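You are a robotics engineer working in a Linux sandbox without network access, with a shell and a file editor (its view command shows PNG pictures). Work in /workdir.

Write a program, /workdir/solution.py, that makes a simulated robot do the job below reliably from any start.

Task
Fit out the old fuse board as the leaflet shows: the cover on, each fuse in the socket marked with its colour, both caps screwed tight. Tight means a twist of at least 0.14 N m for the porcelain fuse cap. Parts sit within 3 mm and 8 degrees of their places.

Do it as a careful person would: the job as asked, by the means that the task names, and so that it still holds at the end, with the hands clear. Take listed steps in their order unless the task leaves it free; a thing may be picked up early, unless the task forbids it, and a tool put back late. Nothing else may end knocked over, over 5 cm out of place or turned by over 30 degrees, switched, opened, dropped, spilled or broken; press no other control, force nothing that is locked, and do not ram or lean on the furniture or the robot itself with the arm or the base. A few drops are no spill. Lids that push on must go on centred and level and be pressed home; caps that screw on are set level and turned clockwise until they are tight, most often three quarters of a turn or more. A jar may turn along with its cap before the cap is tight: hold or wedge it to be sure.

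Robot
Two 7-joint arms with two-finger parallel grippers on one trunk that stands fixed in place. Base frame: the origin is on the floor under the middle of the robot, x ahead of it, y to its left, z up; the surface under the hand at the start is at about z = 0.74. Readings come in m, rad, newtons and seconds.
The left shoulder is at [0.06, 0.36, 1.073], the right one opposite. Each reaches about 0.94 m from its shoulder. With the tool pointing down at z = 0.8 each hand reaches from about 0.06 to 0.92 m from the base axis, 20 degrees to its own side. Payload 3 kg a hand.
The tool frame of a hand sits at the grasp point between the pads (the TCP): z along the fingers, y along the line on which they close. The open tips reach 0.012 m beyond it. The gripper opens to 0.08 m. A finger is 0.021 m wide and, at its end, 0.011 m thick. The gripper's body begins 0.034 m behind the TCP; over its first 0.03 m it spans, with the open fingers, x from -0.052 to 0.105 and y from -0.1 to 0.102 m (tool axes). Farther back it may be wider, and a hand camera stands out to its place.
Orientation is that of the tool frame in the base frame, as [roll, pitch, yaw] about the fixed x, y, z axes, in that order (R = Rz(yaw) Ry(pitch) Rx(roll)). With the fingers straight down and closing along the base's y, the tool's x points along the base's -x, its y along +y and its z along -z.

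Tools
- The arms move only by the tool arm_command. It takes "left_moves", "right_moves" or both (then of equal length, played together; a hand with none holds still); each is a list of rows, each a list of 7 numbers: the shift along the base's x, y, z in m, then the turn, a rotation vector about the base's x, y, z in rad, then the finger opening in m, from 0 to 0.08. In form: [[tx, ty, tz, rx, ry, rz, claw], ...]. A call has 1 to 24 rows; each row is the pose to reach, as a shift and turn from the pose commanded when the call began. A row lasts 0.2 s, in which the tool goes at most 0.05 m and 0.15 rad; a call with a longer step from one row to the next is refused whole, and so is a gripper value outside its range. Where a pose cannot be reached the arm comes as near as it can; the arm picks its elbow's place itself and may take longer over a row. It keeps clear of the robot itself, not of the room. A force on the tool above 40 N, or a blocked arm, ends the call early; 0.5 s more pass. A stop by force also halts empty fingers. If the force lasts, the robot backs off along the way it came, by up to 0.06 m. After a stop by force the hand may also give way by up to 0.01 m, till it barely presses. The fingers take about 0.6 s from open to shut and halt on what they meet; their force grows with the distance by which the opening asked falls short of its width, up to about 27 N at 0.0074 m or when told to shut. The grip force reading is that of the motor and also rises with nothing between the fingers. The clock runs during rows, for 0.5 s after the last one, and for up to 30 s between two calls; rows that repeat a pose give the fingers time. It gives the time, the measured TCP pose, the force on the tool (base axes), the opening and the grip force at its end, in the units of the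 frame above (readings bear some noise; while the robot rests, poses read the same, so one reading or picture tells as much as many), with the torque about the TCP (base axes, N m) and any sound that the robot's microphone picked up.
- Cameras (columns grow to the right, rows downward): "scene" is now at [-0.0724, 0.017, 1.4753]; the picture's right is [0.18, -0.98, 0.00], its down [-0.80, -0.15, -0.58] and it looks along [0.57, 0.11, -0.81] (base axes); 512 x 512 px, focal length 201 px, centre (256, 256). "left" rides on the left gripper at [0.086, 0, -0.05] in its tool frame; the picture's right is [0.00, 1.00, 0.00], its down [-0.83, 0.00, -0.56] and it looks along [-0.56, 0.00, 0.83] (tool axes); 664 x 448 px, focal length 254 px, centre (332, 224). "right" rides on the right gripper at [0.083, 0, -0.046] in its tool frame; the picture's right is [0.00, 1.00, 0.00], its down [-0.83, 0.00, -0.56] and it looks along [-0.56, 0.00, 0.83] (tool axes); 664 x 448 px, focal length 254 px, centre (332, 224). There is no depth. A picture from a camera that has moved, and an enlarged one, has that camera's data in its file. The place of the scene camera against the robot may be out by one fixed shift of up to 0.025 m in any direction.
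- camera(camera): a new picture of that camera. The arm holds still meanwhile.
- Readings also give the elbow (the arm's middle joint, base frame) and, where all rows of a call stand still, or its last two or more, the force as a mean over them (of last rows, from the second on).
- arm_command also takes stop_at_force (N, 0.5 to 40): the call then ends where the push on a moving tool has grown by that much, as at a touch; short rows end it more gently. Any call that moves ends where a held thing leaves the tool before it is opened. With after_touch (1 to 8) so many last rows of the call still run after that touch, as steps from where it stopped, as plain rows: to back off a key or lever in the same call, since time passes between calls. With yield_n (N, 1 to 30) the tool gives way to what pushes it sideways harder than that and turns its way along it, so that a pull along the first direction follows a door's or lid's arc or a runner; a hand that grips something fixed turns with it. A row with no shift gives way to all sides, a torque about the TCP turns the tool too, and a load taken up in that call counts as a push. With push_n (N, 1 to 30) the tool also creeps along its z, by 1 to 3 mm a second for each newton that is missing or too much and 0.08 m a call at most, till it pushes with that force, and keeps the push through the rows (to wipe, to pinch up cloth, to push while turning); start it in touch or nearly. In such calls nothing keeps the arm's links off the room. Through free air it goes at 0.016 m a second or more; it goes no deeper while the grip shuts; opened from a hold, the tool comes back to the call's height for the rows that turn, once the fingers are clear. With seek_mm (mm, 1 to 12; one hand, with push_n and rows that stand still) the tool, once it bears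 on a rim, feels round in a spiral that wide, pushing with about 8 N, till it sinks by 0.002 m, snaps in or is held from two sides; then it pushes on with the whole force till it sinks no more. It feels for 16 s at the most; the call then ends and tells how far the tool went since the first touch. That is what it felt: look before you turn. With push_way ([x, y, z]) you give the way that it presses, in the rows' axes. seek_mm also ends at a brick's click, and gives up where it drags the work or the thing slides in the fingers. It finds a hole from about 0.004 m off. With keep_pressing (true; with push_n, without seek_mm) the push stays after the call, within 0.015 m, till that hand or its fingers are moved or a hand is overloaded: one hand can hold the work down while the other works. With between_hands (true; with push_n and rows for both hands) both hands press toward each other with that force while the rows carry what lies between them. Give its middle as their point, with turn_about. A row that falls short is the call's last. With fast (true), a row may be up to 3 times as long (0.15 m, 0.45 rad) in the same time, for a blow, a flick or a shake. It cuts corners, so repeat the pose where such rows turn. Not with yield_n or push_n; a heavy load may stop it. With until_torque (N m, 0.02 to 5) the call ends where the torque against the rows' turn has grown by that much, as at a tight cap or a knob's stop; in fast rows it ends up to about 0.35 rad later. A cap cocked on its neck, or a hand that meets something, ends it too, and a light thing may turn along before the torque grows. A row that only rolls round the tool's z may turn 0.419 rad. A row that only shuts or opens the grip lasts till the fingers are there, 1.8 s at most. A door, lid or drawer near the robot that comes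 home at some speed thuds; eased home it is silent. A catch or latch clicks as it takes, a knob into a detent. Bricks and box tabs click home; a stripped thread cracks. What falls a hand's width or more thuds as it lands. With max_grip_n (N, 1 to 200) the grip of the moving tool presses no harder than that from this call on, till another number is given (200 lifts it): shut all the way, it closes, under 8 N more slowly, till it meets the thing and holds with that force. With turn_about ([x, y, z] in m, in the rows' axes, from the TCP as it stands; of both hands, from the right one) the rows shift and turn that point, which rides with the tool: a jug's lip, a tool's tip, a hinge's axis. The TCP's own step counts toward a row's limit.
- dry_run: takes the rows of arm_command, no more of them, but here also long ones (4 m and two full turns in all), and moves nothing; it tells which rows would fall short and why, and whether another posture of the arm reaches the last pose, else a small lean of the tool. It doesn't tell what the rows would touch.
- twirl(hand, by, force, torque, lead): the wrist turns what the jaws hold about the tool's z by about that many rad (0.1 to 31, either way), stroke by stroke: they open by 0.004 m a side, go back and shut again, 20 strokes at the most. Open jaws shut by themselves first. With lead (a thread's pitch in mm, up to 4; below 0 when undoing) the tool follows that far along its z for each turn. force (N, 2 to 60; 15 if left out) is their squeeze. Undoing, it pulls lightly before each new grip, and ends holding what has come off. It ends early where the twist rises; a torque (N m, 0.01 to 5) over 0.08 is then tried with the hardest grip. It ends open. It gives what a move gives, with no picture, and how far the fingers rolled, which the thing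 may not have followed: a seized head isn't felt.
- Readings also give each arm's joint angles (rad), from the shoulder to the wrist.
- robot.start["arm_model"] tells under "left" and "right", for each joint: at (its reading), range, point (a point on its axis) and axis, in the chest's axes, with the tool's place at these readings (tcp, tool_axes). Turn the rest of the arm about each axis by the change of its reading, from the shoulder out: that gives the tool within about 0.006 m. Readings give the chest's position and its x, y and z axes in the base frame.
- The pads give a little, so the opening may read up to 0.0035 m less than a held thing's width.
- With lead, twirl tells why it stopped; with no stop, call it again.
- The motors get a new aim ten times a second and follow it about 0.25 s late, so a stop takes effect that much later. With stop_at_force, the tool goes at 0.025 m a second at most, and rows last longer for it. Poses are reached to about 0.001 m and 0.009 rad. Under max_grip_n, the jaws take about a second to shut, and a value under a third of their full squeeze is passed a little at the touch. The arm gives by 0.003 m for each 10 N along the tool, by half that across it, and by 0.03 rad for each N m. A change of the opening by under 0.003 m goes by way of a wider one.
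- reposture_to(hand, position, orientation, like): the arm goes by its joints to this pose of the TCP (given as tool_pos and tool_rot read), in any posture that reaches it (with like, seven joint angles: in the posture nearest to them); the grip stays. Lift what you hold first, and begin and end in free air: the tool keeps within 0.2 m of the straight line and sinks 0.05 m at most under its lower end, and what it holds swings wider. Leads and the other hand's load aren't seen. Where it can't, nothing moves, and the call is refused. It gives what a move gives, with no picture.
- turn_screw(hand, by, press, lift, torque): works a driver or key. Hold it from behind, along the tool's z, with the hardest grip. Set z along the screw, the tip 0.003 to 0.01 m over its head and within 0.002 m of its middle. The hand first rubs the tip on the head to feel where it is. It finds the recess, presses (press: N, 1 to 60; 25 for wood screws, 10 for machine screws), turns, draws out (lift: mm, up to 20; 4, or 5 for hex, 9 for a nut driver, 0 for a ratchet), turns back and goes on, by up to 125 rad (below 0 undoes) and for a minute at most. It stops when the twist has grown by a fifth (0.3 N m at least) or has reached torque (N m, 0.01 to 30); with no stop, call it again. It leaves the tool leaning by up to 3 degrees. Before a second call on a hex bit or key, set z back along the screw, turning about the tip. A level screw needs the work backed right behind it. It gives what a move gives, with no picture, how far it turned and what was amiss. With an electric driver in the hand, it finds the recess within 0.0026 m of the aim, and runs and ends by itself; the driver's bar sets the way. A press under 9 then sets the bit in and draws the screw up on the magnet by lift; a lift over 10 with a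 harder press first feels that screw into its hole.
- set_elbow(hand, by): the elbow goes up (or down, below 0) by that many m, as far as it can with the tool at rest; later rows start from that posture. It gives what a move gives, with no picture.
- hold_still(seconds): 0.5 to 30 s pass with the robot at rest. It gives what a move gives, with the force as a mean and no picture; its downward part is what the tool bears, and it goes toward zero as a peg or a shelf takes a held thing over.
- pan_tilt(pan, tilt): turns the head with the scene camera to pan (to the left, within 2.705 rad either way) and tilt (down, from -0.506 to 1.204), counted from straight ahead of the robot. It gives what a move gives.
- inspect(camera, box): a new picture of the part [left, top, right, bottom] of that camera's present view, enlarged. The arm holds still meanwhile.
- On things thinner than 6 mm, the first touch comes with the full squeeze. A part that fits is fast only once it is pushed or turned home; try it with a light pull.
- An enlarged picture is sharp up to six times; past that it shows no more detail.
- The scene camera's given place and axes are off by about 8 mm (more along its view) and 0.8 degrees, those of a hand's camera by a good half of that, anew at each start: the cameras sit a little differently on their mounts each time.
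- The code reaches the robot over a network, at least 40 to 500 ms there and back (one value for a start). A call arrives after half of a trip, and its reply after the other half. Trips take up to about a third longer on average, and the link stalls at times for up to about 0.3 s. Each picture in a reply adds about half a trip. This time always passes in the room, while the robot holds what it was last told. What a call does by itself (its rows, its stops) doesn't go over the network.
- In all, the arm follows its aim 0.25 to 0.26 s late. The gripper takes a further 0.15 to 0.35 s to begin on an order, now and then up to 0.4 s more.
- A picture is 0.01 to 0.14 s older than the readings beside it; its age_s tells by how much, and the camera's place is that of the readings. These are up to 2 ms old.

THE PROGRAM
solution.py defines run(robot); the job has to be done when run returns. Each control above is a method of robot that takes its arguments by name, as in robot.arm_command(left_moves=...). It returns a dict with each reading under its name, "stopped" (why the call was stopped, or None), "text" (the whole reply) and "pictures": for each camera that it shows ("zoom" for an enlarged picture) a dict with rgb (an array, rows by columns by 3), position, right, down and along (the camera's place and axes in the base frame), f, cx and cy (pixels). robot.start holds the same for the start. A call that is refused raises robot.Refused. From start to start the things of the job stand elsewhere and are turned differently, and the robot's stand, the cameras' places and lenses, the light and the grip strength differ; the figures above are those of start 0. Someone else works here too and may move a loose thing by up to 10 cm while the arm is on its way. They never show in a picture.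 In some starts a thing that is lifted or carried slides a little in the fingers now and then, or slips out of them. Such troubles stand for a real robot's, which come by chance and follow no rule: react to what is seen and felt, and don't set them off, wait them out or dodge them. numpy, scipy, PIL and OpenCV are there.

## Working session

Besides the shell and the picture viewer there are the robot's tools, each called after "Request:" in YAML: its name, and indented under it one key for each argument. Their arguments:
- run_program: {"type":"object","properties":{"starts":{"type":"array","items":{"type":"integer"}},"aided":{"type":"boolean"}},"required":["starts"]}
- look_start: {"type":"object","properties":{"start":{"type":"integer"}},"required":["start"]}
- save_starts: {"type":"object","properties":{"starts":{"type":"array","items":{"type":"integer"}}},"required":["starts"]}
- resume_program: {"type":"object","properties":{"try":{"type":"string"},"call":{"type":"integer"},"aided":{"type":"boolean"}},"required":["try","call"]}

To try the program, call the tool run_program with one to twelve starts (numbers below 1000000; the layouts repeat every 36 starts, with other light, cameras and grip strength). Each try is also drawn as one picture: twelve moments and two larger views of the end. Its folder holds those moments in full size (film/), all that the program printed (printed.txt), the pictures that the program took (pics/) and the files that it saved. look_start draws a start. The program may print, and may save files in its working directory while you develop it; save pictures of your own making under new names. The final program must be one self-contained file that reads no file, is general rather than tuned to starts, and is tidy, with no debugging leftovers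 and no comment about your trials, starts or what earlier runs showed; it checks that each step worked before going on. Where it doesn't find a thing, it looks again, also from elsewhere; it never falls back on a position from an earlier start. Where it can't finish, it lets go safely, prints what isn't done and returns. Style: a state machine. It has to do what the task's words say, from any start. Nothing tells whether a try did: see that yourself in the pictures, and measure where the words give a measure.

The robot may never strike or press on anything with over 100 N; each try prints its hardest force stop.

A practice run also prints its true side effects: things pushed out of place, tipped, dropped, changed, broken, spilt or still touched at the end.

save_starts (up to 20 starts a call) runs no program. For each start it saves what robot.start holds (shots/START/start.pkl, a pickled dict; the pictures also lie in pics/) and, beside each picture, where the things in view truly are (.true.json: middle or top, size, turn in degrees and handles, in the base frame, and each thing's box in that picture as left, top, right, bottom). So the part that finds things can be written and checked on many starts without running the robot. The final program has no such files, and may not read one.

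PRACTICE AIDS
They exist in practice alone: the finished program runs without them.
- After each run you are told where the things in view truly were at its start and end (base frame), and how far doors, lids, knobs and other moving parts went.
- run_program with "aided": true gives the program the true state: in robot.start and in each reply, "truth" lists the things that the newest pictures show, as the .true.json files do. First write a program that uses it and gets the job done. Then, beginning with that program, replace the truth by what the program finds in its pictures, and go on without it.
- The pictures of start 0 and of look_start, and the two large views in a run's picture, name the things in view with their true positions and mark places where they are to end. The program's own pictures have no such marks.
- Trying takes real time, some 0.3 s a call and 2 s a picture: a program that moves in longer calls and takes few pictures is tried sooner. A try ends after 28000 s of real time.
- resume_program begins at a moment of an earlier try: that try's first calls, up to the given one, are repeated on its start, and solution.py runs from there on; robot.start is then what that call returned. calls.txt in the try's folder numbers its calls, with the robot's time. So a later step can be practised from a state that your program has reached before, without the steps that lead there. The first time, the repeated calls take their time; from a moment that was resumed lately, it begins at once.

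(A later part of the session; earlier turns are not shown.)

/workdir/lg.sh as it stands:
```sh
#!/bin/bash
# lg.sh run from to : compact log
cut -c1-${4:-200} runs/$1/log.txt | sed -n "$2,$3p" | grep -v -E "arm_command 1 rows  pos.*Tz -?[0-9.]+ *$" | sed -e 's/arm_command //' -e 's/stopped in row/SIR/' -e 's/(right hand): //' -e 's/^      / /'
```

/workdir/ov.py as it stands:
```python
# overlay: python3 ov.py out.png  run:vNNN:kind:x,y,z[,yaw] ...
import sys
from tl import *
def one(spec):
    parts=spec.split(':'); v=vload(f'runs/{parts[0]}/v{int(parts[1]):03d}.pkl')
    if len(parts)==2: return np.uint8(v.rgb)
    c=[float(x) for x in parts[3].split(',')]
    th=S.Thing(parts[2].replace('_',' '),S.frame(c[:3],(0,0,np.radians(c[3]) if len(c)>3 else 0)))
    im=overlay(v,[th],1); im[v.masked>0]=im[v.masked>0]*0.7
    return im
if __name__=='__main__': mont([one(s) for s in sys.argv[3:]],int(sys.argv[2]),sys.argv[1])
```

```bash
cd /workdir && ./lg.sh 035_start1 53 90 250; echo; ./lg.sh 035_start12 251 312 330 | grep -v "loose\|fit\["; ls runs/035_start1/v*.pkl | wc -l
```

```text
45.9 CHECK [('cover', None)]
 49.9 9 rows  pos [0.6506, -0.0186, 0.847] gap 0.0798 F [-0.2, -0.1, 0.6] Tz 0.03  
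    v011 whole
 53.1 10 rows  pos [0.6509, -0.0176, 0.8473] gap 0.0798 F [-0.2, 0.0, -0.3] Tz -0.01  
    v012 whole
 fit[seen_in_place] cover score 0.86 at [0.6494, -0.0179, 0.7651] moved [-1.8  0.1  4.1] tilt 11.3
 fit[seen_in_place] cover score 0.86 at [0.6494, -0.0179, 0.7651] moved [-1.8  0.   0.1] tilt 11.3
 fit[seen_in_place] cover score 0.86 at [0.6494, -0.0179, 0.7651] moved [-1.8  0.  -3.9] tilt 11.3
 fit[seen_in_place] cover score 0.47 at [0.6538, -0.0188, 0.7714] moved [ 2.6 -0.8 -1.6] tilt 2.5
 fit[seen_in_place] cover score 0.42 at [0.6479, -0.0213, 0.7801] moved [-3.3 -3.4  3.1] tilt 5.9
53.1 SEAT [('cover', None)]
 57.0 11 rows  pos [0.6516, -0.0178, 0.8509] gap 0.0680 F [-1.0, 0.3, -0.9] Tz -0.02  
 59.9 2 rows {'stop_at_force': 4} pos [0.6512, -0.0183, 0.7948] gap 0.0680 F [-0.1, 0.0, -0.1] Tz 0.00  
 61.1 3 rows {'stop_at_force': 4} pos [0.6514, -0.0182, 0.7917] gap 0.0680 F [0.2, -0.1, -0.1] Tz -0.01  
 80.0 4 rows {'push_n': 6, 'seek_mm': 3, 'push_way': [0, 0, -1]} pos [0.6537, -0.0188, 0.7927] gap 0.0566 F [2.0, 4.5, -2.7] Tz 0.09  the right tool went since the first touch: [0.0007, -0.0007, 0.0]
 83.0 4 rows  pos [0.6543, -0.0198, 0.854] gap 0.0684 F [1.1, -0.9, 0.1] Tz 0.00  
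83.0 CHECK [('cover', None)]
    v013 whole
 87.7 11 rows  pos [0.6515, -0.018, 0.8467] gap 0.0684 F [-0.3, -0.7, -0.7] Tz -0.01  
    v014 whole
 fit[seen_in_place] cover score 0.87 at [0.6491, -0.0185, 0.7655] moved [-2.  -0.2  4.5] tilt 12.0
 fit[seen_in_place] cover score 0.86 at [0.6491, -0.0185, 0.7655] moved [-2.  -0.2  0.5] tilt 12.0
 fit[seen_in_place] cover score 0.87 at [0.6492, -0.0187, 0.7655] moved [-1.9 -0.4 -3.5] tilt 11.9
 fit[seen_in_place] cover score 0.54 at [0.6546, -0.0196, 0.7718] moved [ 3.5 -1.3 -1.2] tilt 3.7
 fit[seen_in_place] cover score 0.56 at [0.655, -0.0189, 0.7722] moved [ 3.9 -0.6 -4.8] tilt 4.8
87.7 SEAT [('cover', None)]
 91.8 11 rows  pos [0.6513, -0.0184, 0.8515] gap 0.0684 F [0.0, 0.2, 0.3] Tz -0.01  
 94.7 2 rows {'stop_at_force': 4} pos [0.6508, -0.0179, 0.7958] gap 0.0684 F [-0.2, -0.7, -0.3] Tz 0.04  
 95.9 3 rows {'stop_at_force': 4} pos [0.651, -0.0178, 0.7918] gap 0.0684 F [0.1, -0.2, -0.6] Tz 0.00  
 115.0 4 rows {'push_n': 6, 'seek_mm': 3, 'push_way': [0, 0, -1]} pos [0.6533, -0.0184, 0.7929] gap 0.0565 F [-5.9, 10.4, 6.7] Tz 0.03  the right tool went since the first touch: [0.0006, -0.0001, 0.0]
 118.1 4 rows  pos [0.6572, -0.0253, 0.8493] gap 0.0683 F [0.0, 0.5, 0.3] Tz 0.02  
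118.1 CHECK [('cover', None)]

241.6 CARRY [('green fuse', 'green')]
 243.5 4 rows  pos [0.5472, -0.0916, 0.8698] gap 0.0209 F [-0.1, 0.0, -1.1] Tz -0.05  
    v043 whole
    v044 zoom
243.5 INSERT [('green fuse', 'green')]
 245.8 1 rows {'stop_at_force': 4} pos [0.5473, -0.0918, 0.8493] gap 0.0209 F [-0.1, -1.3, -0.3] Tz -0.01  
 247.6 6 rows {'stop_at_force': 4} pos [0.5475, -0.092, 0.8415] gap 0.0208 F [-0.1, 0.5, -0.1] Tz 0.00  
 249.4 6 rows {'stop_at_force': 4} pos [0.5476, -0.0914, 0.8346] gap 0.0208 F [0.3, 0.6, -0.6] Tz 0.03  
 251.3 6 rows {'stop_at_force': 4} pos [0.5469, -0.0917, 0.8251] gap 0.0208 F [-0.8, 0.0, 0.3] Tz 0.02  
 252.9 5 rows {'stop_at_force': 4} pos [0.5474, -0.0908, 0.8185] gap 0.0208 F [-0.3, 0.1, -0.3] Tz 0.02  
 255.5 4 rows  pos [0.5488, -0.0791, 0.8773] gap 0.0355 F [-0.6, -0.6, 0.2] Tz -0.01  
255.5 CHECK [('green fuse', 'green')]
 257.0 3 rows  pos [0.547, -0.0914, 0.8763] gap 0.0355 F [-0.3, 0.7, -0.4] Tz 0.00  
    v045 whole
 260.4 10 rows  pos [0.5478, -0.0932, 0.8755] gap 0.0355 F [-0.9, 0.5, -0.5] Tz -0.02  
    v046 whole
260.4 NEXT_STEP [('green fuse', 'green')]
260.4 CHOOSE [('red fuse', 'red')]
260.4 PREPARE [('red fuse', 'red')]
   plan: cost 0.25 right pick [ 1.019  0.652  0.776  0.     0.    -0.     1.337] gripcost 0.00 spot None
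260.4 APPROACH [('red fuse', 'red')]
 266.3 8 rows  pos [0.4713, 0.1016, 0.8504] gap 0.0355 F [-0.5, -0.5, -0.5] Tz -0.02  right hand out of reach, approached as far as the arm can: row 5 (row 5: joint 1 at its end (1 is at the shoulder); short by 0.003 m and 0.0 rad)
  !! Setback('the arm did not get to its pose')
266.3 RECOVER [('red fuse', 'red')]
 268.8 4 rows  pos [0.4719, 0.1011, 0.9102] gap 0.0397 F [-1.1, -0.1, -0.2] Tz 0.01  
 270.2 4 rows  pos [0.472, 0.1024, 1.0508] gap 0.0397 F [0.5, 0.6, -0.5] Tz -0.02  
 274.4 18 rows  pos [0.3012, -0.0894, 1.0487] gap 0.0793 F [-0.5, 0.1, -0.9] Tz 0.03  
    v047 whole
274.4 SEARCH [('red fuse', 'red')]
 277.8 8 rows  pos [0.1978, 0.1928, 1.0505] gap 0.0793 F [-0.3, 0.2, -1.1] Tz -0.04  right hand out of reach, approached as far as the arm can: row 8 (row 8: the arm would meet the other arm; short by 0.026 m and 0.07 rad)
    v048 whole
 280.7 1 rows  pos [0.198, 0.1928, 1.0506] gap 0.0793 F [-0.9, 0.7, -0.3] Tz 0.00  right hand out of reach, approached as far as the arm can: row 1 (row 1: the arm would meet the other arm; short by 0.027 m and 0.07 rad)
    v049 zoom
 283.1 8 rows  pos [0.2866, 0.0061, 1.0506] gap 0.0793 F [-0.3, -0.2, 0.6] Tz -0.05  
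    v050 zoom
 285.8 9 rows  pos [0.5174, 0.0064, 1.0497] gap 0.0793 F [-0.1, 0.1, -0.4] Tz -0.02  
    v051 zoom
   IDENTIFY suspect 0.91 at [0.402 0.196 0.772] z.z 1.00 -> score 0.86 support 214 middle [0.402 0.195 0.772] z-axis [0. 0. 1.]
 TRUTH [0.402, 0.195, 0.765] yaw 9.0 tilt 0 [0.74, 0.79]
   cpu 6.7
285.8 PREPARE [('red fuse', 'red')]
   plan: cost 0.22 right pick [ 1.019  0.652  0.776 -0.     0.     0.     1.348] gripcost 0.00 spot None
285.8 APPROACH [('red fuse', 'red')]
 295.3 9 rows  pos [0.4631, 0.1173, 0.9289] gap 0.0356 F [1.2, -0.3, 0.4] Tz -0.01  right hand out of reach, approached as far as the arm can: row 5 (row 5: joint 1 at its end (1 is at the shoulder); short by 0.016 m and 0.052 rad)
  !! Setback('the arm did not get to its pose')
295.3 RECOVER [('red fuse', 'red')]
35
```

```bash
cd /workdir && grep -n "v0" runs/035_start3/log.txt | sed -n 30,42p | tr '\n' ' '; python3 ov.py o.png 2 035_start1:11 035_start1:12 035_start26:11 035_start26:12 035_start3:35 035_start3:36
```

```text
171:    v029 whole 173:    v030 whole 186:    v031 whole 193:    v032 zoom 208:    v033 whole 212:    v034 whole 214:    v035 whole 225:    v036 whole 229:    v037 whole 231:    v038 zoom 233:    v039 zoom 235:    v040 zoom 239:    v041 zoom 
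```

View /workdir/o.png

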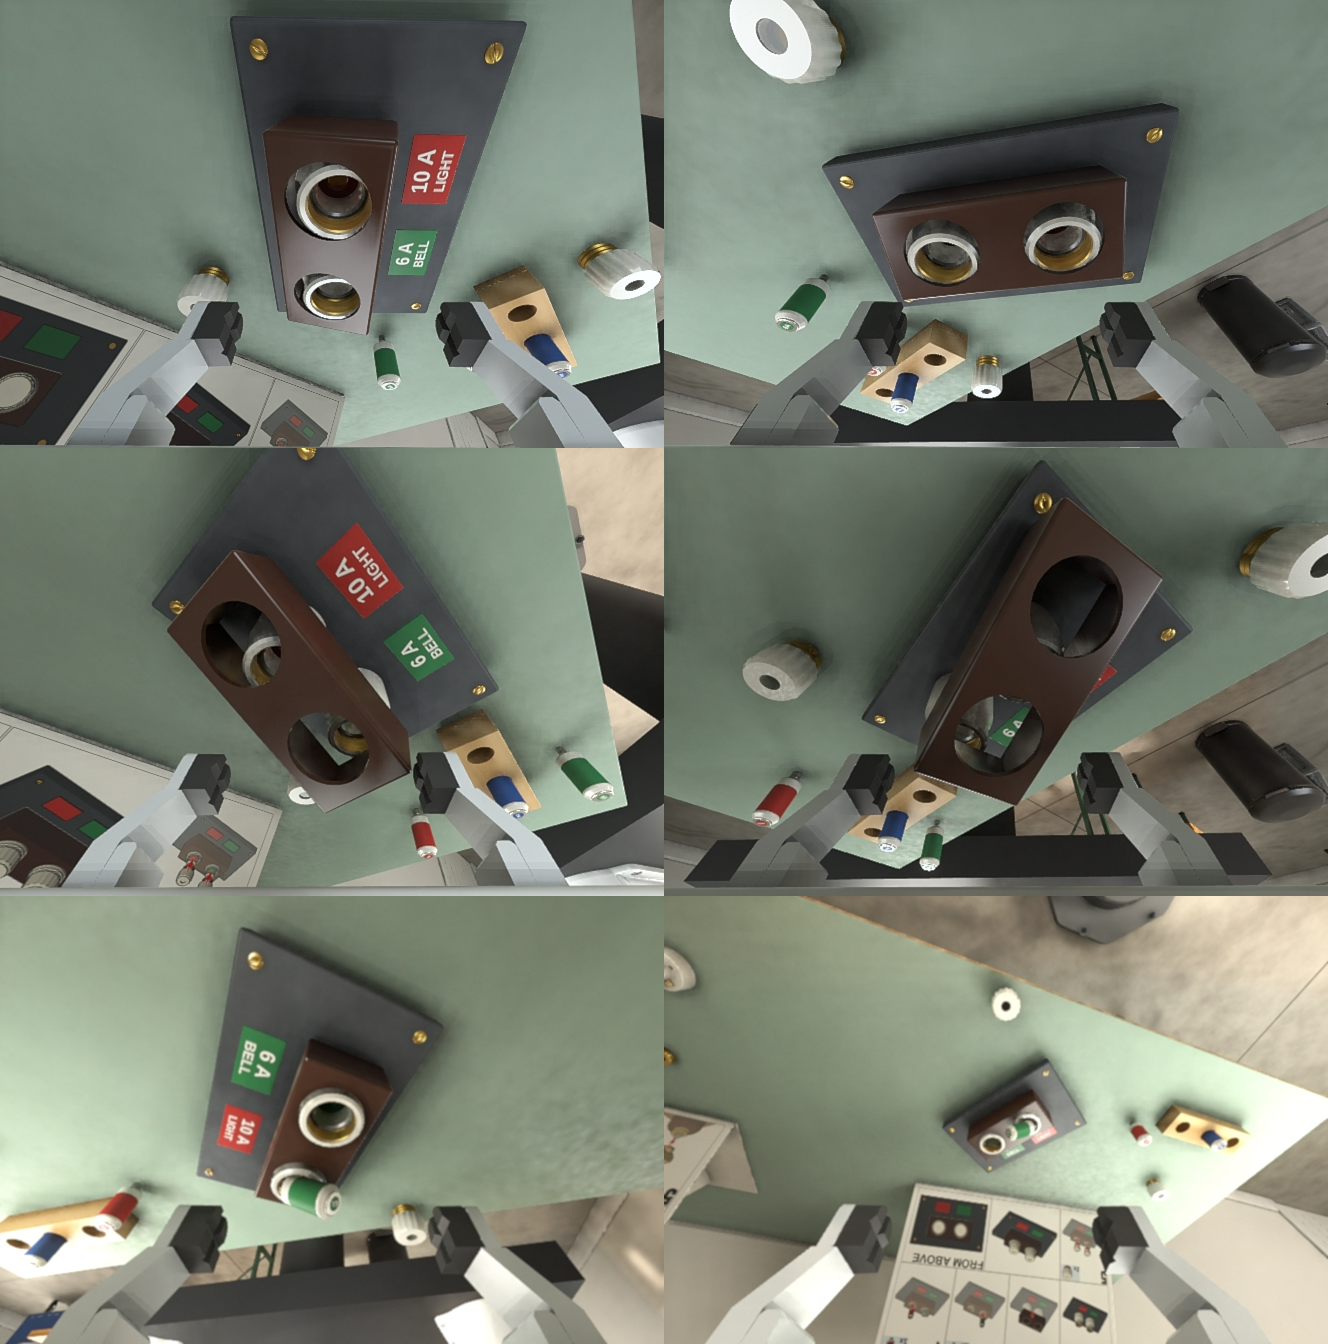

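```bash
cd /workdir; ls; wc -l src/*; cat build.sh; cat inj.sh; cat st.sh; cat lg.sh
```

```text
bak
body.py
build.sh
crop.py
dbg.py
devlib.py
e1.py
e2.py
e3.py
e4.py
e5.py
e6.py
e7.py
e8.py
e9.py
ed.py
geo1.py
geo2.py
geo3.py
inj.py
inj.sh
lay.py
lg.sh
m17r.npy
main.py
mont.py
o.png
ov.py
pics
plot6.py
runs
shapefit.py
shots
sim.py
slides.py
solution.py
src
st.sh
start0
stat0.py
stat1.py
t1.py
t10.py
t11.out
t11.py
t12.py
t13.py
t14.py
t15.py
t16.py
t17.py
t18.py
t18b.out
t19.py
t2.py
t3.py
t4.py
t5.py
t6.py
t7.py
t8.py
t9.py
tl.py
tr.py
x1.py
  183 src/a_shapes.py
  208 src/b_vision.py
  118 src/c_detect.py
  110 src/d_scene.py
  213 src/e_arm.py
  118 src/f_plan.py
  510 src/g_job.py
 1460 total
#!/bin/bash
cd /workdir; cat src/[a-z]_*.py > main.py; if [ "$1" = clean ]; then cp main.py solution.py; else cat main.py dbg.py > solution.py; fi
#!/bin/bash
cd /workdir; ./build.sh; cat inj.py >> solution.py; echo "$1" >> solution.py
#!/bin/bash
# st.sh run : the states, setbacks and identifications
grep -n -E "^[0-9.]+ [A-Z_]+|!!|IDENT|TRUTH|INJECT|plan:|left the tool" runs/$1/log.txt | sed -e "s/\[('//" -e "s/')\]//" -e "s/', '/ /" -e "s/', None)\]//" | cut -c1-${2:-170} | awk '/^[0-9]+:[0-9.]+ [A-Z]/{split($1,a,":"); printf "%s ", a[1]":"$2; next}{print ""; sub(/^[0-9]+: */,""); print "   "$0}' | grep -v '^$'; echo
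#!/bin/bash
# lg.sh run from to : compact log
cut -c1-${4:-200} runs/$1/log.txt | sed -n "$2,$3p" | grep -v -E "arm_command 1 rows  pos.*Tz -?[0-9.]+ *$" | sed -e 's/arm_command //' -e 's/stopped in row/SIR/' -e 's/(right hand): //' -e 's/^      / /'
```

```bash
cd /workdir; cat src/a_shapes.py src/b_vision.py
```

```text
"""Fit out the fuse board: the cover, the green fuse, the red fuse, then both caps.

Things are found with the hand cameras, by laying their known outlines on the pictures' edges. Each part is
looked at before it is gripped, measured in the fingers before it is put in, and looked at again in its place.
The job itself is the state machine Job at the end of this file.
"""
from dataclasses import dataclass, replace
from functools import cached_property
from itertools import chain, product

import cv2
import numpy as np
from scipy.spatial import cKDTree
from scipy.spatial.transform import Rotation

MM = 0.001
TABLE = 0.74
UP = np.array([0.0, 0.0, 1.0])
UPRIGHT = np.eye(4)


class Setback(Exception):
    """A step did not work out."""


# ---------------------------------------------------------------- poses (4 x 4 matrices)

def frame(shift=(0, 0, 0), turn=(0, 0, 0)):
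    """The pose with this shift and rotation vector."""
    pose = np.eye(4)
    pose[:3, :3] = cv2.Rodrigues(np.array(turn, float))[0]
    pose[:3, 3] = shift
    return pose


def spin(angle):
    return frame(turn=angle * UP)


def raised(pose, by):
    return frame(by * UP) @ pose


def backed(pose, by):
    """A tool pose drawn back along its fingers."""
    return pose @ frame(-by * UP)


def inverse(pose):
    return np.linalg.inv(pose)


def apply(pose, points):
    return np.asarray(points) @ pose[:3, :3].T + pose[:3, 3]


def rotvec(pose):
    return Rotation.from_matrix(pose[:3, :3]).as_rotvec()


def unit(vectors):
    return vectors / (np.linalg.norm(vectors, axis=-1, keepdims=True) + 1e-12)


def distance(one, other):
    return float(np.linalg.norm(one - other))


def wrap(angle):
    return (angle + np.pi) % (2 * np.pi) - np.pi


def swing(start, end):
    """The rotation vector that turns one direction into another by the shortest way."""
    normal = np.cross(start, end)
    return unit(normal) * np.arctan2(np.linalg.norm(normal), start @ end)


def pointing_down(at, yaw, tilt=0.0):
    """A tool pose. At yaw 0 the camera looks along +x; a positive tilt lifts the camera's side of the hand."""
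    return frame(at, yaw * UP) @ frame(turn=(0, np.pi + tilt, 0))


# ---------------------------------------------------------------- shapes (mm, foot at z = 0)

def drum(material, *profile, at=(0, 0)):
    """A convex round piece, given by (radius, height) pairs."""
    angles = np.linspace(0, 2 * np.pi, 48, endpoint=False)
    circle = np.column_stack([np.cos(angles), np.sin(angles), 0 * angles])
    return material, np.vstack([circle * radius + (*at, z) for radius, z in profile]) * MM


def block(material, length, width, low, high, at=(0, 0), bevel=0):
    """A box with bevelled edges; points are spread over its top so that it can serve as an obstacle."""
    points = []
    for axis in range(3):
        half = np.array([length, width, high - low]) / 2 - bevel * (np.arange(3) != axis)
        points += product(*((-h, h) for h in half))
    points += product(*(np.linspace(-h, h, int(h / 4) + 2) for h in half[:2]), [half[2]])
    return material, (np.array(points) + (*at, (low + high) / 2)) * MM


def fuse_shape(colour):
    return [drum("porcelain", (4.5, 6), (10.7, 12.4), (10.7, 19.6)),
            drum(colour, (10.75, 19.6), (10.75, 44.2)),
            drum("porcelain", (10.7, 44.2), (10.7, 45.7), (7, 50)),
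            drum(colour, (4.6, 50.1))]


SOCKET_X, SOCKET_Y, LABEL_Y, SLAB_TOP, RIM_TOP = (-31, 31), 16, -38, 21, 62.2


def board_shape(labels=("green", "red"), covered=False):
    pieces = [block("slate", 200, 130, 1, SLAB_TOP, bevel=2.4)]
    pieces += [drum("brass", (4.1, 21), (2.5, 22.8), at=at) for at in product((-88, 88), (-53, 53))]
    if covered:
        pieces.append(block("brown", 122, 54, SLAB_TOP, 57, at=(0, SOCKET_Y), bevel=1.2))
    for x, colour in zip(SOCKET_X, labels):
        at = x, SOCKET_Y
        if not covered:
            pieces.append(drum("porcelain", (22, SLAB_TOP), (22, 41.4), (19, 50.3), at=at))
        pieces += [drum("porcelain", (19, 57 if covered else 50.3), (19, 61.2), (18, RIM_TOP), at=at),
                   drum("hollow", (14.5, 62), at=at), block(colour, 42, 28, 20.9, 21.1, at=(x, LABEL_Y))]
    return pieces


SHAPES = {
    "board": board_shape(),
    "cover": [block("brown", 122, 54, 0, 36, bevel=1.2)] + [drum("dark", (20, 36.1), at=(x, 0)) for x in SOCKET_X],
    "green fuse": fuse_shape("green"),
    "red fuse": fuse_shape("red"),
    "cap": [drum("brass", (12.2, 0), (13.3, 2), (13.3, 13)), drum("porcelain", (17.1, 13), (17.2, 28.5), (15.1, 33)),
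            drum("dark", (11, -0.1))],
    "stand": [block("wood", 144, 44, 0, 26, bevel=1), drum("blue", (10.7, 26), (10.7, 50.2)),
              drum("porcelain", (10.7, 50.2), (10.7, 51.7), (7, 56)), drum("blue", (4.6, 56.1))],
    "leaflet": [("porcelain", np.array([(96.5 * x, 212 * y, 265 * (1 - abs(x)))
                                        for x, y in product(np.linspace(-1, 1, 41), np.linspace(-1, 1, 31))]) * MM)],
}


@dataclass(eq=False)
class Thing:
    kind: str
    pose: np.ndarray
    score: float = 0.0
    shape: list = None
    hidden_below: float = -1.0
    support: float = 0.0  # how many more of its edge points were found than missed

    def __post_init__(self):
        self.shape = self.shape or SHAPES[self.kind]

    @property
    def at(self):
        return self.pose[:3, 3]

    @property
    def points(self):
        return apply(self.pose, np.vstack([points for _, points in self.shape]))

    @property
    def middle(self):
        return self.points.mean(0)

    @property
    def radius(self):
        return np.linalg.norm((self.points - self.middle)[:, :2], axis=1).max()


# A round part can be upright, lie on its side, be about to topple onto it, or stand on its head;
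# the cover can be upright, stand on an end, lie on a side, or lie on its top.
ROUND_TURNS = (0, 0, 0), (0, np.pi / 2, 0), (0, np.pi / 2 + 0.3, 0), (0, np.pi, 0)
COVER_TURNS = (0, 0, 0), (0, -np.pi / 2, 0), (np.pi / 2, 0, 0), (0, np.pi, 0)


def stances(kind):
    """The poses in which a part rests over the origin, the nearest to upright first."""
    found = []
    for turn in COVER_TURNS if kind == "cover" else ROUND_TURNS:
        points = Thing(kind, frame(turn=turn)).points
        shift = (points.min(0) + points.max(0)) * (-0.5, -0.5, 0) - points.min(0) * UP
        found.append(frame(shift, turn) if any(turn) else UPRIGHT)
    return found


# ---------------------------------------------------------------- seeing

# Range of (lightness, greenness, warmth) of each material, against the table's own.
MATERIALS = {
    "table": ((-1.0, 0.6), (-0.04, 0.05), (-0.08, 0.1)),
    "porcelain": ((-0.3, 1.2), (-0.14, -0.045), (-0.08, 0.14)),
    "slate": ((-1.6, -0.15), (-0.16, -0.055), (-0.22, 0.02)),
    "brown": ((-1.6, -0.15), (-0.28, -0.11), (0.06, 0.5)),
    "red": ((-1.0, 0.5), (-0.8, -0.22), (0.12, 0.8)),
    "green": ((-1.0, 0.4), (0.06, 0.6), (-0.3, 0.06)),
    "blue": ((-1.2, 0.3), (-0.3, -0.05), (-0.8, -0.2)),
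    "brass": ((-1.0, 0.7), (-0.08, 0.2), (0.15, 0.7)),
    "wood": ((-0.5, 0.7), (-0.11, 0.03), (0.17, 0.5)),
    "dark": ((-2.6, -0.6), (-0.14, 0.08), (-0.15, 0.2)),
    "hollow": ((-2.0, 0.2), (-0.14, 0.1), (-0.15, 0.4)),
}
COLOUR_STEP = np.array([0.3, 0.04, 0.08])
TYPICAL = {name: np.mean(ranges, axis=1) / COLOUR_STEP for name, ranges in MATERIALS.items()}
OPPONENT = np.array([[0.33, 0.33, 0.33], [-3.0, 6.0, -3.0], [1.5, 0.0, -1.5]])
MASKED = 255
# What the hand hides of its own camera's picture: (inner y, outer y, z) of pad and finger, and the palm's edge.
FINGER_SECTIONS = ((0, 0.013, 0.014), (0, 0.013, -0.011)), ((0.002, 0.015, -0.008), (0.004, 0.036, -0.07))
PALM_EDGE = 0.7


def colour_features(rgb):
    red, green, blue = np.moveaxis(np.log(np.maximum(rgb, 0) + 8), -1, 0)
    return np.stack([(red + green + blue) / 3, green - (red + blue) / 2, (red - blue) / 2], -1)


def sample(image, pixels, outside=0):
    """The image's values at (rows x columns x 2) pixel positions."""
    return cv2.remap(image, np.float32(pixels), None, cv2.INTER_LINEAR, borderValue=(outside,) * 3)


class View:
    """A hand camera's picture. mount, the correction of the camera's place, is shared by all its views."""

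    def __init__(self, picture, tool, opening, mount):
        self.rgb = picture["rgb"].astype(np.float32)
        self.focal = picture["f"]
        self.centre = np.array([picture["cx"], picture["cy"]]) - 0.5
        axes = Rotation.from_matrix(np.column_stack([picture[k] for k in ("right", "down", "along")]))
        self.given = frame(picture["position"], axes.as_rotvec())
        self.tool, self.mount = tool, mount
        self.maps = {}
        self.masked = np.zeros(self.rgb.shape[:2], np.uint8)
        self.masked[max(0, int(self.centre[1] + PALM_EDGE * self.focal)):] = 1
        for side, section in product((-1, 1), FINGER_SECTIONS):
            self.hide(apply(tool, [(x, side * (opening / 2 + y), z) for inner, outer, z in section
                                   for x, y in product((-0.012, 0.012), (inner, outer))]))

    @property
    def pose(self):
        return self.given @ frame(self.mount[:3], self.mount[3:])

    def project(self, points):
        pose = self.pose
        local = (points - pose[:3, 3]) @ pose[:3, :3]
        return self.centre + self.focal * local[..., :2] / np.maximum(local[..., 2:], 0.005)

    def hide(self, points):
        """Leave out of all searches what the picture shows between these points."""
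        cv2.fillConvexPoly(self.masked, cv2.convexHull(np.int32(self.project(points))), 1)

    def shows(self, points):
        """For each point: is it in the picture, and not hidden?"""
        return sample(1 - np.float32(self.masked), self.project(points))

    def covers(self, thing, point):
        """Does the thing's outline enclose this point in the picture?"""
        outline = cv2.convexHull(np.float32(self.project(thing.points)))
        return cv2.pointPolygonTest(outline, self.project(point).tolist(), False) > 0

    @cached_property
    def colours(self):
        """Colour features of each pixel against those of the table round it."""
        features = colour_features(cv2.GaussianBlur(self.rgb, (0, 0), 0.8))
        coarse = features[::4, ::4]
        table = (np.abs(coarse[..., 1] - 0.12) < 0.05) & (coarse[..., 0] > np.median(coarse[..., 0]) - 0.7)
        usual = np.median(coarse[table], axis=0) if table.any() else np.float32([4.8, 0.11, 0.04])
        weight = np.float32(table & (np.abs(coarse[..., 2] - usual[2]) < 0.12))
        local = cv2.GaussianBlur((coarse - usual) * weight[..., None], (0, 0), 9)
        local /= cv2.GaussianBlur(weight, (0, 0), 9)[..., None] + 0.03
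        return features - usual - cv2.resize(local, features.shape[1::-1])

    def map(self, material):
        """How well each pixel fits a material, from 0 to 1."""
        if material not in self.maps:
            low, high = np.float32(MATERIALS[material]).T
            miss = (np.clip(self.colours, low, high) - self.colours) / np.float32(COLOUR_STEP)
            self.maps[material] = np.exp(-8 * (miss ** 2).sum(-1))
        return self.maps[material] * (1 - self.masked)

    def outlines(self, thing):
        """The thing's pieces from back to front: material, and the outline in its own axes and in pixels."""
        eye = apply(inverse(thing.pose), self.pose[:3, 3])
        found = []
        for material, points in thing.shape:
            level = points[0, 2]
            if level == points[-1, 2] and (eye[2] - level) * level < 0:  # a flat piece on the far face
                continue
            pixels = self.project(apply(thing.pose, points))
            hull = cv2.convexHull(np.float32(pixels), returnPoints=False)[:, 0]
            order = abs(eye[2] - (points[0, 2] + points[-1, 2]) / 2), np.linalg.norm(eye - points[0])
            found.append((order, material, points[hull], pixels[hull]))
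        return [entry[1:] for entry in sorted(found, key=lambda entry: entry[0], reverse=True)]

    def draw(self, outlines):
        """An image of piece numbers; 0 is the background."""
        numbers = np.zeros(self.rgb.shape[:2], np.uint8)
        for number, (_, _, pixels) in enumerate(outlines, 1):
            cv2.fillConvexPoly(numbers, np.int32(np.clip(pixels, -3e4, 3e4) * 16), number, shift=4)
        numbers[self.masked > 0] = MASKED
        return numbers

    def edges(self, thing, reach, behind=None):
        """Search the picture across the thing's outlines, up to reach pixels to each side.

        Gives points of the thing, their normals in the picture, the pixels where their edges are, and how
        clear each edge is."""
        backdrop = self.outlines(behind) if behind else []
        outlines = backdrop + self.outlines(thing)
        numbers = self.draw(outlines)
        typical = np.array([TYPICAL[name] for name in ["table"] + [entry[0] for entry in outlines]])
        points, normals, owners = [], [], []
        for number, (_, corners, pixels) in enumerate(outlines[len(backdrop):], len(backdrop) + 1):
            sides = np.roll(pixels, -1, axis=0) - pixels
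            ends = np.r_[0, np.cumsum(np.linalg.norm(sides, axis=1))]
            marks = np.linspace(0, ends[-1], int(np.clip(ends[-1] / 4, 12, 90)), endpoint=False)
            side = np.minimum(np.searchsorted(ends, marks, "right"), len(sides)) - 1
            points.append(np.column_stack([np.interp(marks, ends, np.r_[c, c[0]]) for c in corners.T]))
            normals.append(unit(sides[side]) @ [[0, -1], [1, 0]])
            owners.append(np.full(len(marks), number))
        points, normals, owners = map(np.concatenate, (points, normals, owners))
        pixels = self.project(apply(thing.pose, points))
        across = pixels[:, None] + normals[:, None] * np.array([[-1.5], [2.0], [-reach - 3], [reach + 3]])
        beside = cv2.remap(numbers, np.float32(across), None, cv2.INTER_NEAREST, borderValue=MASKED)
        keep = (beside[:, 0] == owners) & (beside[:, 1] < owners) & (beside[:, 2:] != MASKED).all(1)
        contrast = typical[owners] - typical[beside[:, 1] * keep]
        keep &= (np.linalg.norm(contrast, axis=1) > 1) & (points[:, 2] > thing.hidden_below)
        points, normals, pixels, contrast = points[keep], normals[keep], pixels[keep], unit(contrast[keep])
        if not keep.any():
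            return points, normals, pixels, np.zeros(0)

        steps = np.arange(-reach - 3, reach + 4)
        line = pixels[:, None] + normals[:, None] * steps[:, None]
        aside = normals[:, None, ::-1] * (1, -1)
        profile = sum(sample(self.rgb, line + k * aside) for k in (-1, 0, 1)) / 3
        features = colour_features(profile) / COLOUR_STEP
        drop = features[:, 1:-5] + features[:, 2:-4] - features[:, 4:-2] - features[:, 5:-1]
        response = np.einsum("nkc,nc->nk", drop, contrast) / 2
        best = np.argmax(response * (1 - 0.4 * (steps[3:-3] / reach) ** 2), axis=1)
        rows = np.arange(len(best))
        window = profile[rows[:, None], best[:, None] + np.arange(7)] @ OPPONENT.T
        inner, outer = window[:, :2].mean(1), window[:, -2:].mean(1)
        share = np.einsum("nkc,nc->nk", window[:, 1:-1] - outer[:, None], inner - outer)
        share /= ((inner - outer) ** 2).sum(1, keepdims=True) + 1e-6
        offset = steps[3:-3][best] + np.clip(share.sum(1) - 2.5, -1.5, 1.5)
        return points, normals, pixels + normals * offset[:, None], np.clip(response[rows, best] - 0.4, 0, 1)


def fit(thing, views, slack, start_within, axes=UPRIGHT, behind=None, mount_slack=np.zeros(6)):
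    """Move a thing until its outlines lie on the pictures' edges, and score the match.

    slack is how far it may stray along and about the axes (0: not at all); behind is a thing that it is seen
    against. With mount_slack the camera's mount is fitted as well."""
    slack = np.r_[slack, mount_slack]
    free = slack > 0
    mount, first_mount, first = views[0].mount, views[0].mount.copy(), thing.pose
    pivot = frame(thing.middle, rotvec(axes))
    change = np.zeros(12)

    def settle(values):
        change[free] = values * slack[free]
        thing.pose = pivot @ frame(change[:3], change[3:6]) @ inverse(pivot) @ first
        mount[:] = first_mount + change[6:]

    def misses():
        return np.concatenate([((view.project(apply(thing.pose, points)) - seen) * normals).sum(1)
                               for view, (points, normals, seen, _) in zip(views, found)])

    values = np.zeros(free.sum())
    scales = np.array([view.focal / distance(view.pose[:3, 3], pivot[:3, 3]) for view in views])
    for within in np.maximum(start_within * np.array([1, 0.6, 0.3, 0.15, 0]), 0.0006):
        reaches = np.int32(np.clip(within * scales, 2, 30))
        found = [view.edges(thing, reach, behind) for view, reach in zip(views, reaches)]
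        clear = np.concatenate([entry[3] for entry in found])
        if clear.sum() < 8:
            thing.score = thing.support = 0.0
            return thing
        spread = np.concatenate([np.full(len(entry[3]), 0.3 * reach) for entry, reach in zip(found, reaches)])
        miss = misses()
        slopes = []
        for nudge in np.eye(len(values)) * 0.01:
            settle(values + nudge)
            slopes.append((misses() - miss) / 0.01)
        slopes, step = np.array(slopes), np.zeros(len(values))
        for _ in range(6):
            weight = 0.2 * clear / (spread ** 2 + (miss + step @ slopes) ** 2)
            step = -np.linalg.solve(slopes * weight @ slopes.T + np.eye(len(values)), slopes @ (weight * miss) + values)
        values += step
        settle(values)
    hits = clear * (np.abs(misses()) < np.maximum(1.3, 2.5 * spread - 1))
    thing.score, thing.support = float(hits.mean()), float((2 * hits - 1).sum())
    return thing
```

```bash
cd /workdir; cat src/c_detect.py src/d_scene.py
```

```text
# For each kind: its telling material, the height and the radius of that patch, and the turns to try.
CUES = {
    "board": ("slate", 0.02, 0.09, np.arange(0, 360, 10)),
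    "cover": ("brown", 0.025, 0.055, np.arange(0, 180, 10)),
    "stand": ("blue", 0.04, 0.016, np.arange(0, 180, 10)),
    "green fuse": ("green", 0.034, 0.014, [0]),
    "red fuse": ("red", 0.034, 0.014, [0]),
    "cap": ("porcelain", 0.026, 0.017, [0]),
}
LEVELS = {"table": TABLE, "slate": TABLE + SLAB_TOP * MM}
CELL = 0.003
GRID = np.stack(np.meshgrid(np.arange(0.1, 1.15, CELL), np.arange(-0.9, 0.65, CELL), [0.0]), -1)[:, :, 0]
DISC = np.array([spot for spot in product(np.linspace(-1, 1, 29), repeat=2) if np.hypot(*spot) <= 1])
ON_TABLE = np.array([0.01, 0.01, 0.004, 0, 0, 0.2])


def patches(view, material, height, radius, ground):
    """Where at this height patches of a material stand out from the ground's, the clearest first."""
    pixels = view.project(GRID + height * UP)
    narrow, wide = ((int(factor * radius / CELL) | 1,) * 2 for factor in (1.7, 5))
    plan = sample(view.map(material), pixels)
    patch = cv2.blur(cv2.blur(plan, narrow), narrow) - 0.7 * cv2.blur(plan, wide)
    strength = patch * cv2.blur(sample(view.map(ground), pixels), wide) ** 2
    peaks = (patch == cv2.dilate(patch, np.ones(narrow))) & (strength > 0.005)
    return GRID[peaks][np.argsort(-strength[peaks])]


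def best_by_colour(view, kind, poses, spread, ground):
    """Of these poses, each also shifted by up to spread, the one that the picture's colours suit best."""
    nudges = np.array(list(product(np.linspace(-spread, spread, 9), repeat=2))) @ np.eye(2, 3)
    outline = view.project(Thing(kind, poses[0]).points)
    probes = outline.mean(0) + 1.2 * np.linalg.norm(outline - outline.mean(0), axis=1).max() * DISC
    shifts = view.project(poses[0][:3, 3] + nudges) - view.project(poses[0][:3, 3])
    seen = {name: sample(view.map(name), probes[:, None] + shifts) * (2 if name in ("red", "green") else 1)
            for name in {ground} | {material for material, _ in SHAPES[kind]}}
    matches = []
    for pose in poses:
        outlines = view.outlines(Thing(kind, pose))
        numbers = cv2.remap(view.draw(outlines), np.float32(probes[None]), None, cv2.INTER_NEAREST)[0]
        materials = [ground] + [entry[0] for entry in outlines]
        matches.append(sum(seen[name][numbers == number].sum(0) for number, name in enumerate(materials)))
    pose, nudge = np.unravel_index(np.argmax(matches), np.shape(matches))
    return Thing(kind, frame(nudges[nudge]) @ poses[pose])


def share_in_view(view, thing):
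    return float(view.shows(thing.points[None]).mean())


def bare_share(view, thing, shrink):
    """How much of the thing's shrunken outline the picture shows as bare table."""
    points = thing.middle + shrink * (thing.points - thing.middle)
    return float(sample(view.map("table"), view.project(points[None])).mean())


def detect(view, kind, stance=UPRIGHT, ground="table"):
    """The things of one kind that a picture shows resting on the table or on the board's slab, the surest first."""
    material, height, radius, turns = CUES[kind]
    places = 3 if len(turns) > 1 else 6
    if abs(stance[2, 2]) < 0.9:
        turns = np.arange(0, 360, 15)
    stance = raised(stance, LEVELS[ground])
    cue = apply(stance, height * UP)
    slack = ON_TABLE * (1, 1, 1, 1, 1, len(turns) > 1)
    found = []
    for place in patches(view, material, cue[2], radius, ground)[:places]:
        poses = [frame(place, np.radians(turn) * UP) @ frame(cue * (-1, -1, 0)) @ stance for turn in turns]
        thing = best_by_colour(view, kind, poses, 0.01 + 0.3 * radius, ground)
        if share_in_view(view, thing) > 0.6:
            fit(thing, [view], slack, 0.005 + 0.1 * radius)
            sight = thing.at - view.pose[:3, 3]
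            thing.pose = frame(sight * (stance[2, 3] - thing.at[2]) / sight[2]) @ thing.pose
            found.append(thing)
    return sorted(found, key=lambda thing: -thing.score)


def survey_maps(views):
    """Two maps of the table, 1 where it is bare, -1 where not, 0 where unseen: by the pictures' mean, and by any."""
    points = GRID + TABLE * UP
    bare = np.array([sample(view.map("table"), view.project(points)) for view in views])
    seen = np.array([view.shows(points) for view in views])
    return (2 * bare - seen).sum(0) / np.maximum(seen.sum(0), 1), 2 * bare.max(0) - seen.max(0)


def cells(points):
    return (points[..., :2] - GRID[0, 0, :2]) / CELL


def find_leaflets(views, plans, in_front):
    """The leaflets that face a point, found by the notch of their width that they leave in the bare table."""
    step = 0.005
    span = np.arange(-140, 141) * step
    patch = np.stack(np.meshgrid(span + 0.55, span, [0.0]), -1)[:, :, 0]
    depth, side = np.meshgrid(np.arange(-12, 13) * step, np.abs(np.arange(-50, 51)) * step)
    edge = np.float32(-np.sign(depth) * (np.abs(depth) < 0.027) * (side < 0.208))
    ends = np.float32((depth > 0) * (side > 0.213) * (side < 0.242))
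    found = []
    for angle in np.radians(np.arange(-90, 91, 2)):
        points = apply(spin(angle), patch)
        edge_fit, ends_fit = (cv2.filter2D(sample(plan, cells(points)), -1, kernel / np.abs(kernel).sum())
                              for plan, kernel in zip(plans, (edge, ends)))
        score = (edge_fit + 0.3 * ends_fit) * (edge_fit > 0.55) * (ends_fit > 0.2)
        score *= patch[..., 0] > apply(spin(-angle), in_front)[0] + 0.05
        peaks = (score == cv2.dilate(score, np.ones((41, 41)))) & (score > 0.75)
        found += [Thing("leaflet", frame(foot + TABLE * UP, angle * UP) @ frame((0.0965, 0, 0)), value)
                  for foot, value in zip(points[peaks], score[peaks])]
    return apart([leaflet for leaflet in found if all(bare_share(view, leaflet, 0.9) < 0.2 for view in views)], 0.4)


def apart(things, gap):
    """The things without those that lie near a surer one."""
    kept = []
    for thing in sorted(things, key=lambda thing: -thing.score):
        if all(distance(thing.middle[:2], other.middle[:2]) > gap for other in kept):
            kept.append(thing)
    return kept


# ---------------------------------------------------------------- what stands on the table

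GLIMPSED, FAINT, SURE = 0.25, 0.4, 0.6  # match scores: enough at close range, worth a closer look, beyond doubt
FLAT = np.array([0.01, 0.01, 0, 0, 0, 0.1])
RESTING = np.array([0.01, 0.01, 0.002, 0, 0, 0.2])
LEANING = np.array([0.01, 0.01, 0.01, 0.3, 0.3, 0.3])
LOOSE_KINDS = "cover", "green fuse", "red fuse", "cap", "stand"


class Scene:
    """The board with what is fitted to it, the leaflets, and the loose things."""

    def __init__(self, board):
        self.board = board
        self.labels = "green", "red"
        self.fitted = {}
        self.leaflets, self.loose = [], []
        self.doubts = []  # places where what seemed a part came to nothing
        self.bare = np.zeros(GRID.shape[:2], np.float32)

    def survey(self, views):
        """Take stock from whole pictures of the board's surroundings."""
        spots = apply(self.board.pose, np.array([[(x + shift, LABEL_Y, SLAB_TOP) for x in SOCKET_X]
                                                 for shift in (-18, 18)]) * MM)
        greenness = sum(sample(view.map("green") - view.map("red"), view.project(spots)).sum(0) for view in views)
        self.labels = ("green", "red") if greenness[0] > greenness[1] else ("red", "green")
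        self.reshape_board()
        plans = survey_maps(views)
        self.bare = plans[0]
        self.leaflets = find_leaflets(views, plans, self.board.at)
        for view in views:
            self.note(view)

    def note(self, view):
        """Bring the things that stand upright on the table up to date with a whole picture."""
        self.loose = [thing for thing in self.loose if bare_share(view, thing, 0.5) < 0.75]
        for thing in chain(*(detect(view, kind) for kind in LOOSE_KINDS)):
            if thing.score > SURE and not self.behind_fixtures(view, thing):
                self.loose = [old for old in self.loose if old.kind != thing.kind or distance(old.at, thing.at) > 0.02]
            if thing.score > FAINT and not self.behind_fixtures(view, thing):
                self.loose.append(thing)
        self.loose = apart(self.loose, 0.027)

    def behind_fixtures(self, view, thing):
        return any(view.covers(fixture, thing.at) for fixture in [self.board, *self.leaflets])

    def settle(self, part):
        """Enter a part that was seen well, in place of all that was taken to be there."""
        outline = cKDTree(part.points[:, :2])
        self.loose = [thing for thing in self.loose if outline.query(thing.middle[:2])[0] > 0.009] + [part]

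    def promise(self, thing):
        """A thing's score, less for each time that its place disappointed."""
        return thing.score - 0.3 * sum(distance(place[:2], thing.middle[:2]) < 0.04 for place in self.doubts)

    def suspects(self, view, kind):
        """All that might be a part of this kind in any stance, on the table or on the board."""
        for _, points in self.board.shape:
            if points[:, 2].max() > 0.03:
                view.hide(apply(self.board.pose, points))
        found = chain(*(detect(view, kind, stance, ground) for stance, ground in product(stances(kind), LEVELS)))
        return [thing for thing in found if not any(view.covers(leaflet, thing.middle) for leaflet in self.leaflets)]

    def identify(self, views, suspect):
        """The part that fits all pictures of a suspect best: as it would rest, unless it clearly leans."""
        guesses = [thing for view in views for thing in self.suspects(view, suspect.kind)
                   if distance(thing.middle, suspect.middle) < 0.03 + suspect.radius]
        guesses = [suspect, *sorted(guesses, key=lambda thing: -thing.score)[:12]]
        resting, leaning = (max((fit(Thing(guess.kind, guess.pose), views, slack, within, behind=self.board)
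                                 for guess in guesses), key=lambda thing: thing.support)
                            for slack, within in ((RESTING, 0.006), (LEANING, 0.012)))
        return leaning if leaning.score > resting.score + 0.1 else resting

    def follow_board(self, *views):
        """Fit the board anew, wherever in the pictures it now is; tells whether it was found."""
        nearby = (frame((x, y, 0)) @ self.board.pose for x, y in product((0, -0.014, 0.014), repeat=2))
        for poses in (lambda: nearby, lambda: [board.pose for board in detect(views[-1], "board")]):
            for pose in poses():
                board = fit(Thing("board", pose, shape=self.board.shape), views, FLAT, 0.008)
                if board.score > SURE:
                    self.board = board
                    return True
        return False

    def place_on_board(self, label, height):
        """The pose over the socket with this label, or between both sockets for None."""
        x = SOCKET_X[self.labels.index(label)] if label else 0
        return self.board.pose @ frame((x * MM, SOCKET_Y * MM, height))

    def reshape_board(self):
        """Let the board's shape include the parts on it."""
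        self.board.shape = board_shape(self.labels, covered=None in self.fitted)
        for label in set(self.fitted) - {None}:
            kind = self.fitted[label]
            seat = inverse(self.board.pose) @ self.place_on_board(label, PARTS[kind].seat)
            pieces = [(material, apply(seat, points)) for material, points in SHAPES[kind]]
            self.board.shape += [(material, np.maximum(points, (-1, -1, RIM_TOP * MM)))
                                 for material, points in pieces if points[:, 2].max() > RIM_TOP * MM]

    def obstacles(self, but=None):
        return np.vstack([thing.points for thing in [self.board, *self.leaflets, *self.loose] if thing is not but])

    def free_spots(self, radius, but=None):
        """Places on the table with nothing within this radius, the nearest to the board first."""
        size = int(2 * (radius + 0.01) / CELL) | 1
        spots = GRID[::10, ::10][cv2.blur(self.bare, (size, size))[::10, ::10] > 0.85] + TABLE * UP
        spots = spots[cKDTree(self.obstacles(but)[:, :2]).query(spots[:, :2])[0] > radius + 0.02]
        return sorted(spots, key=lambda spot: distance(spot, self.board.at))
```

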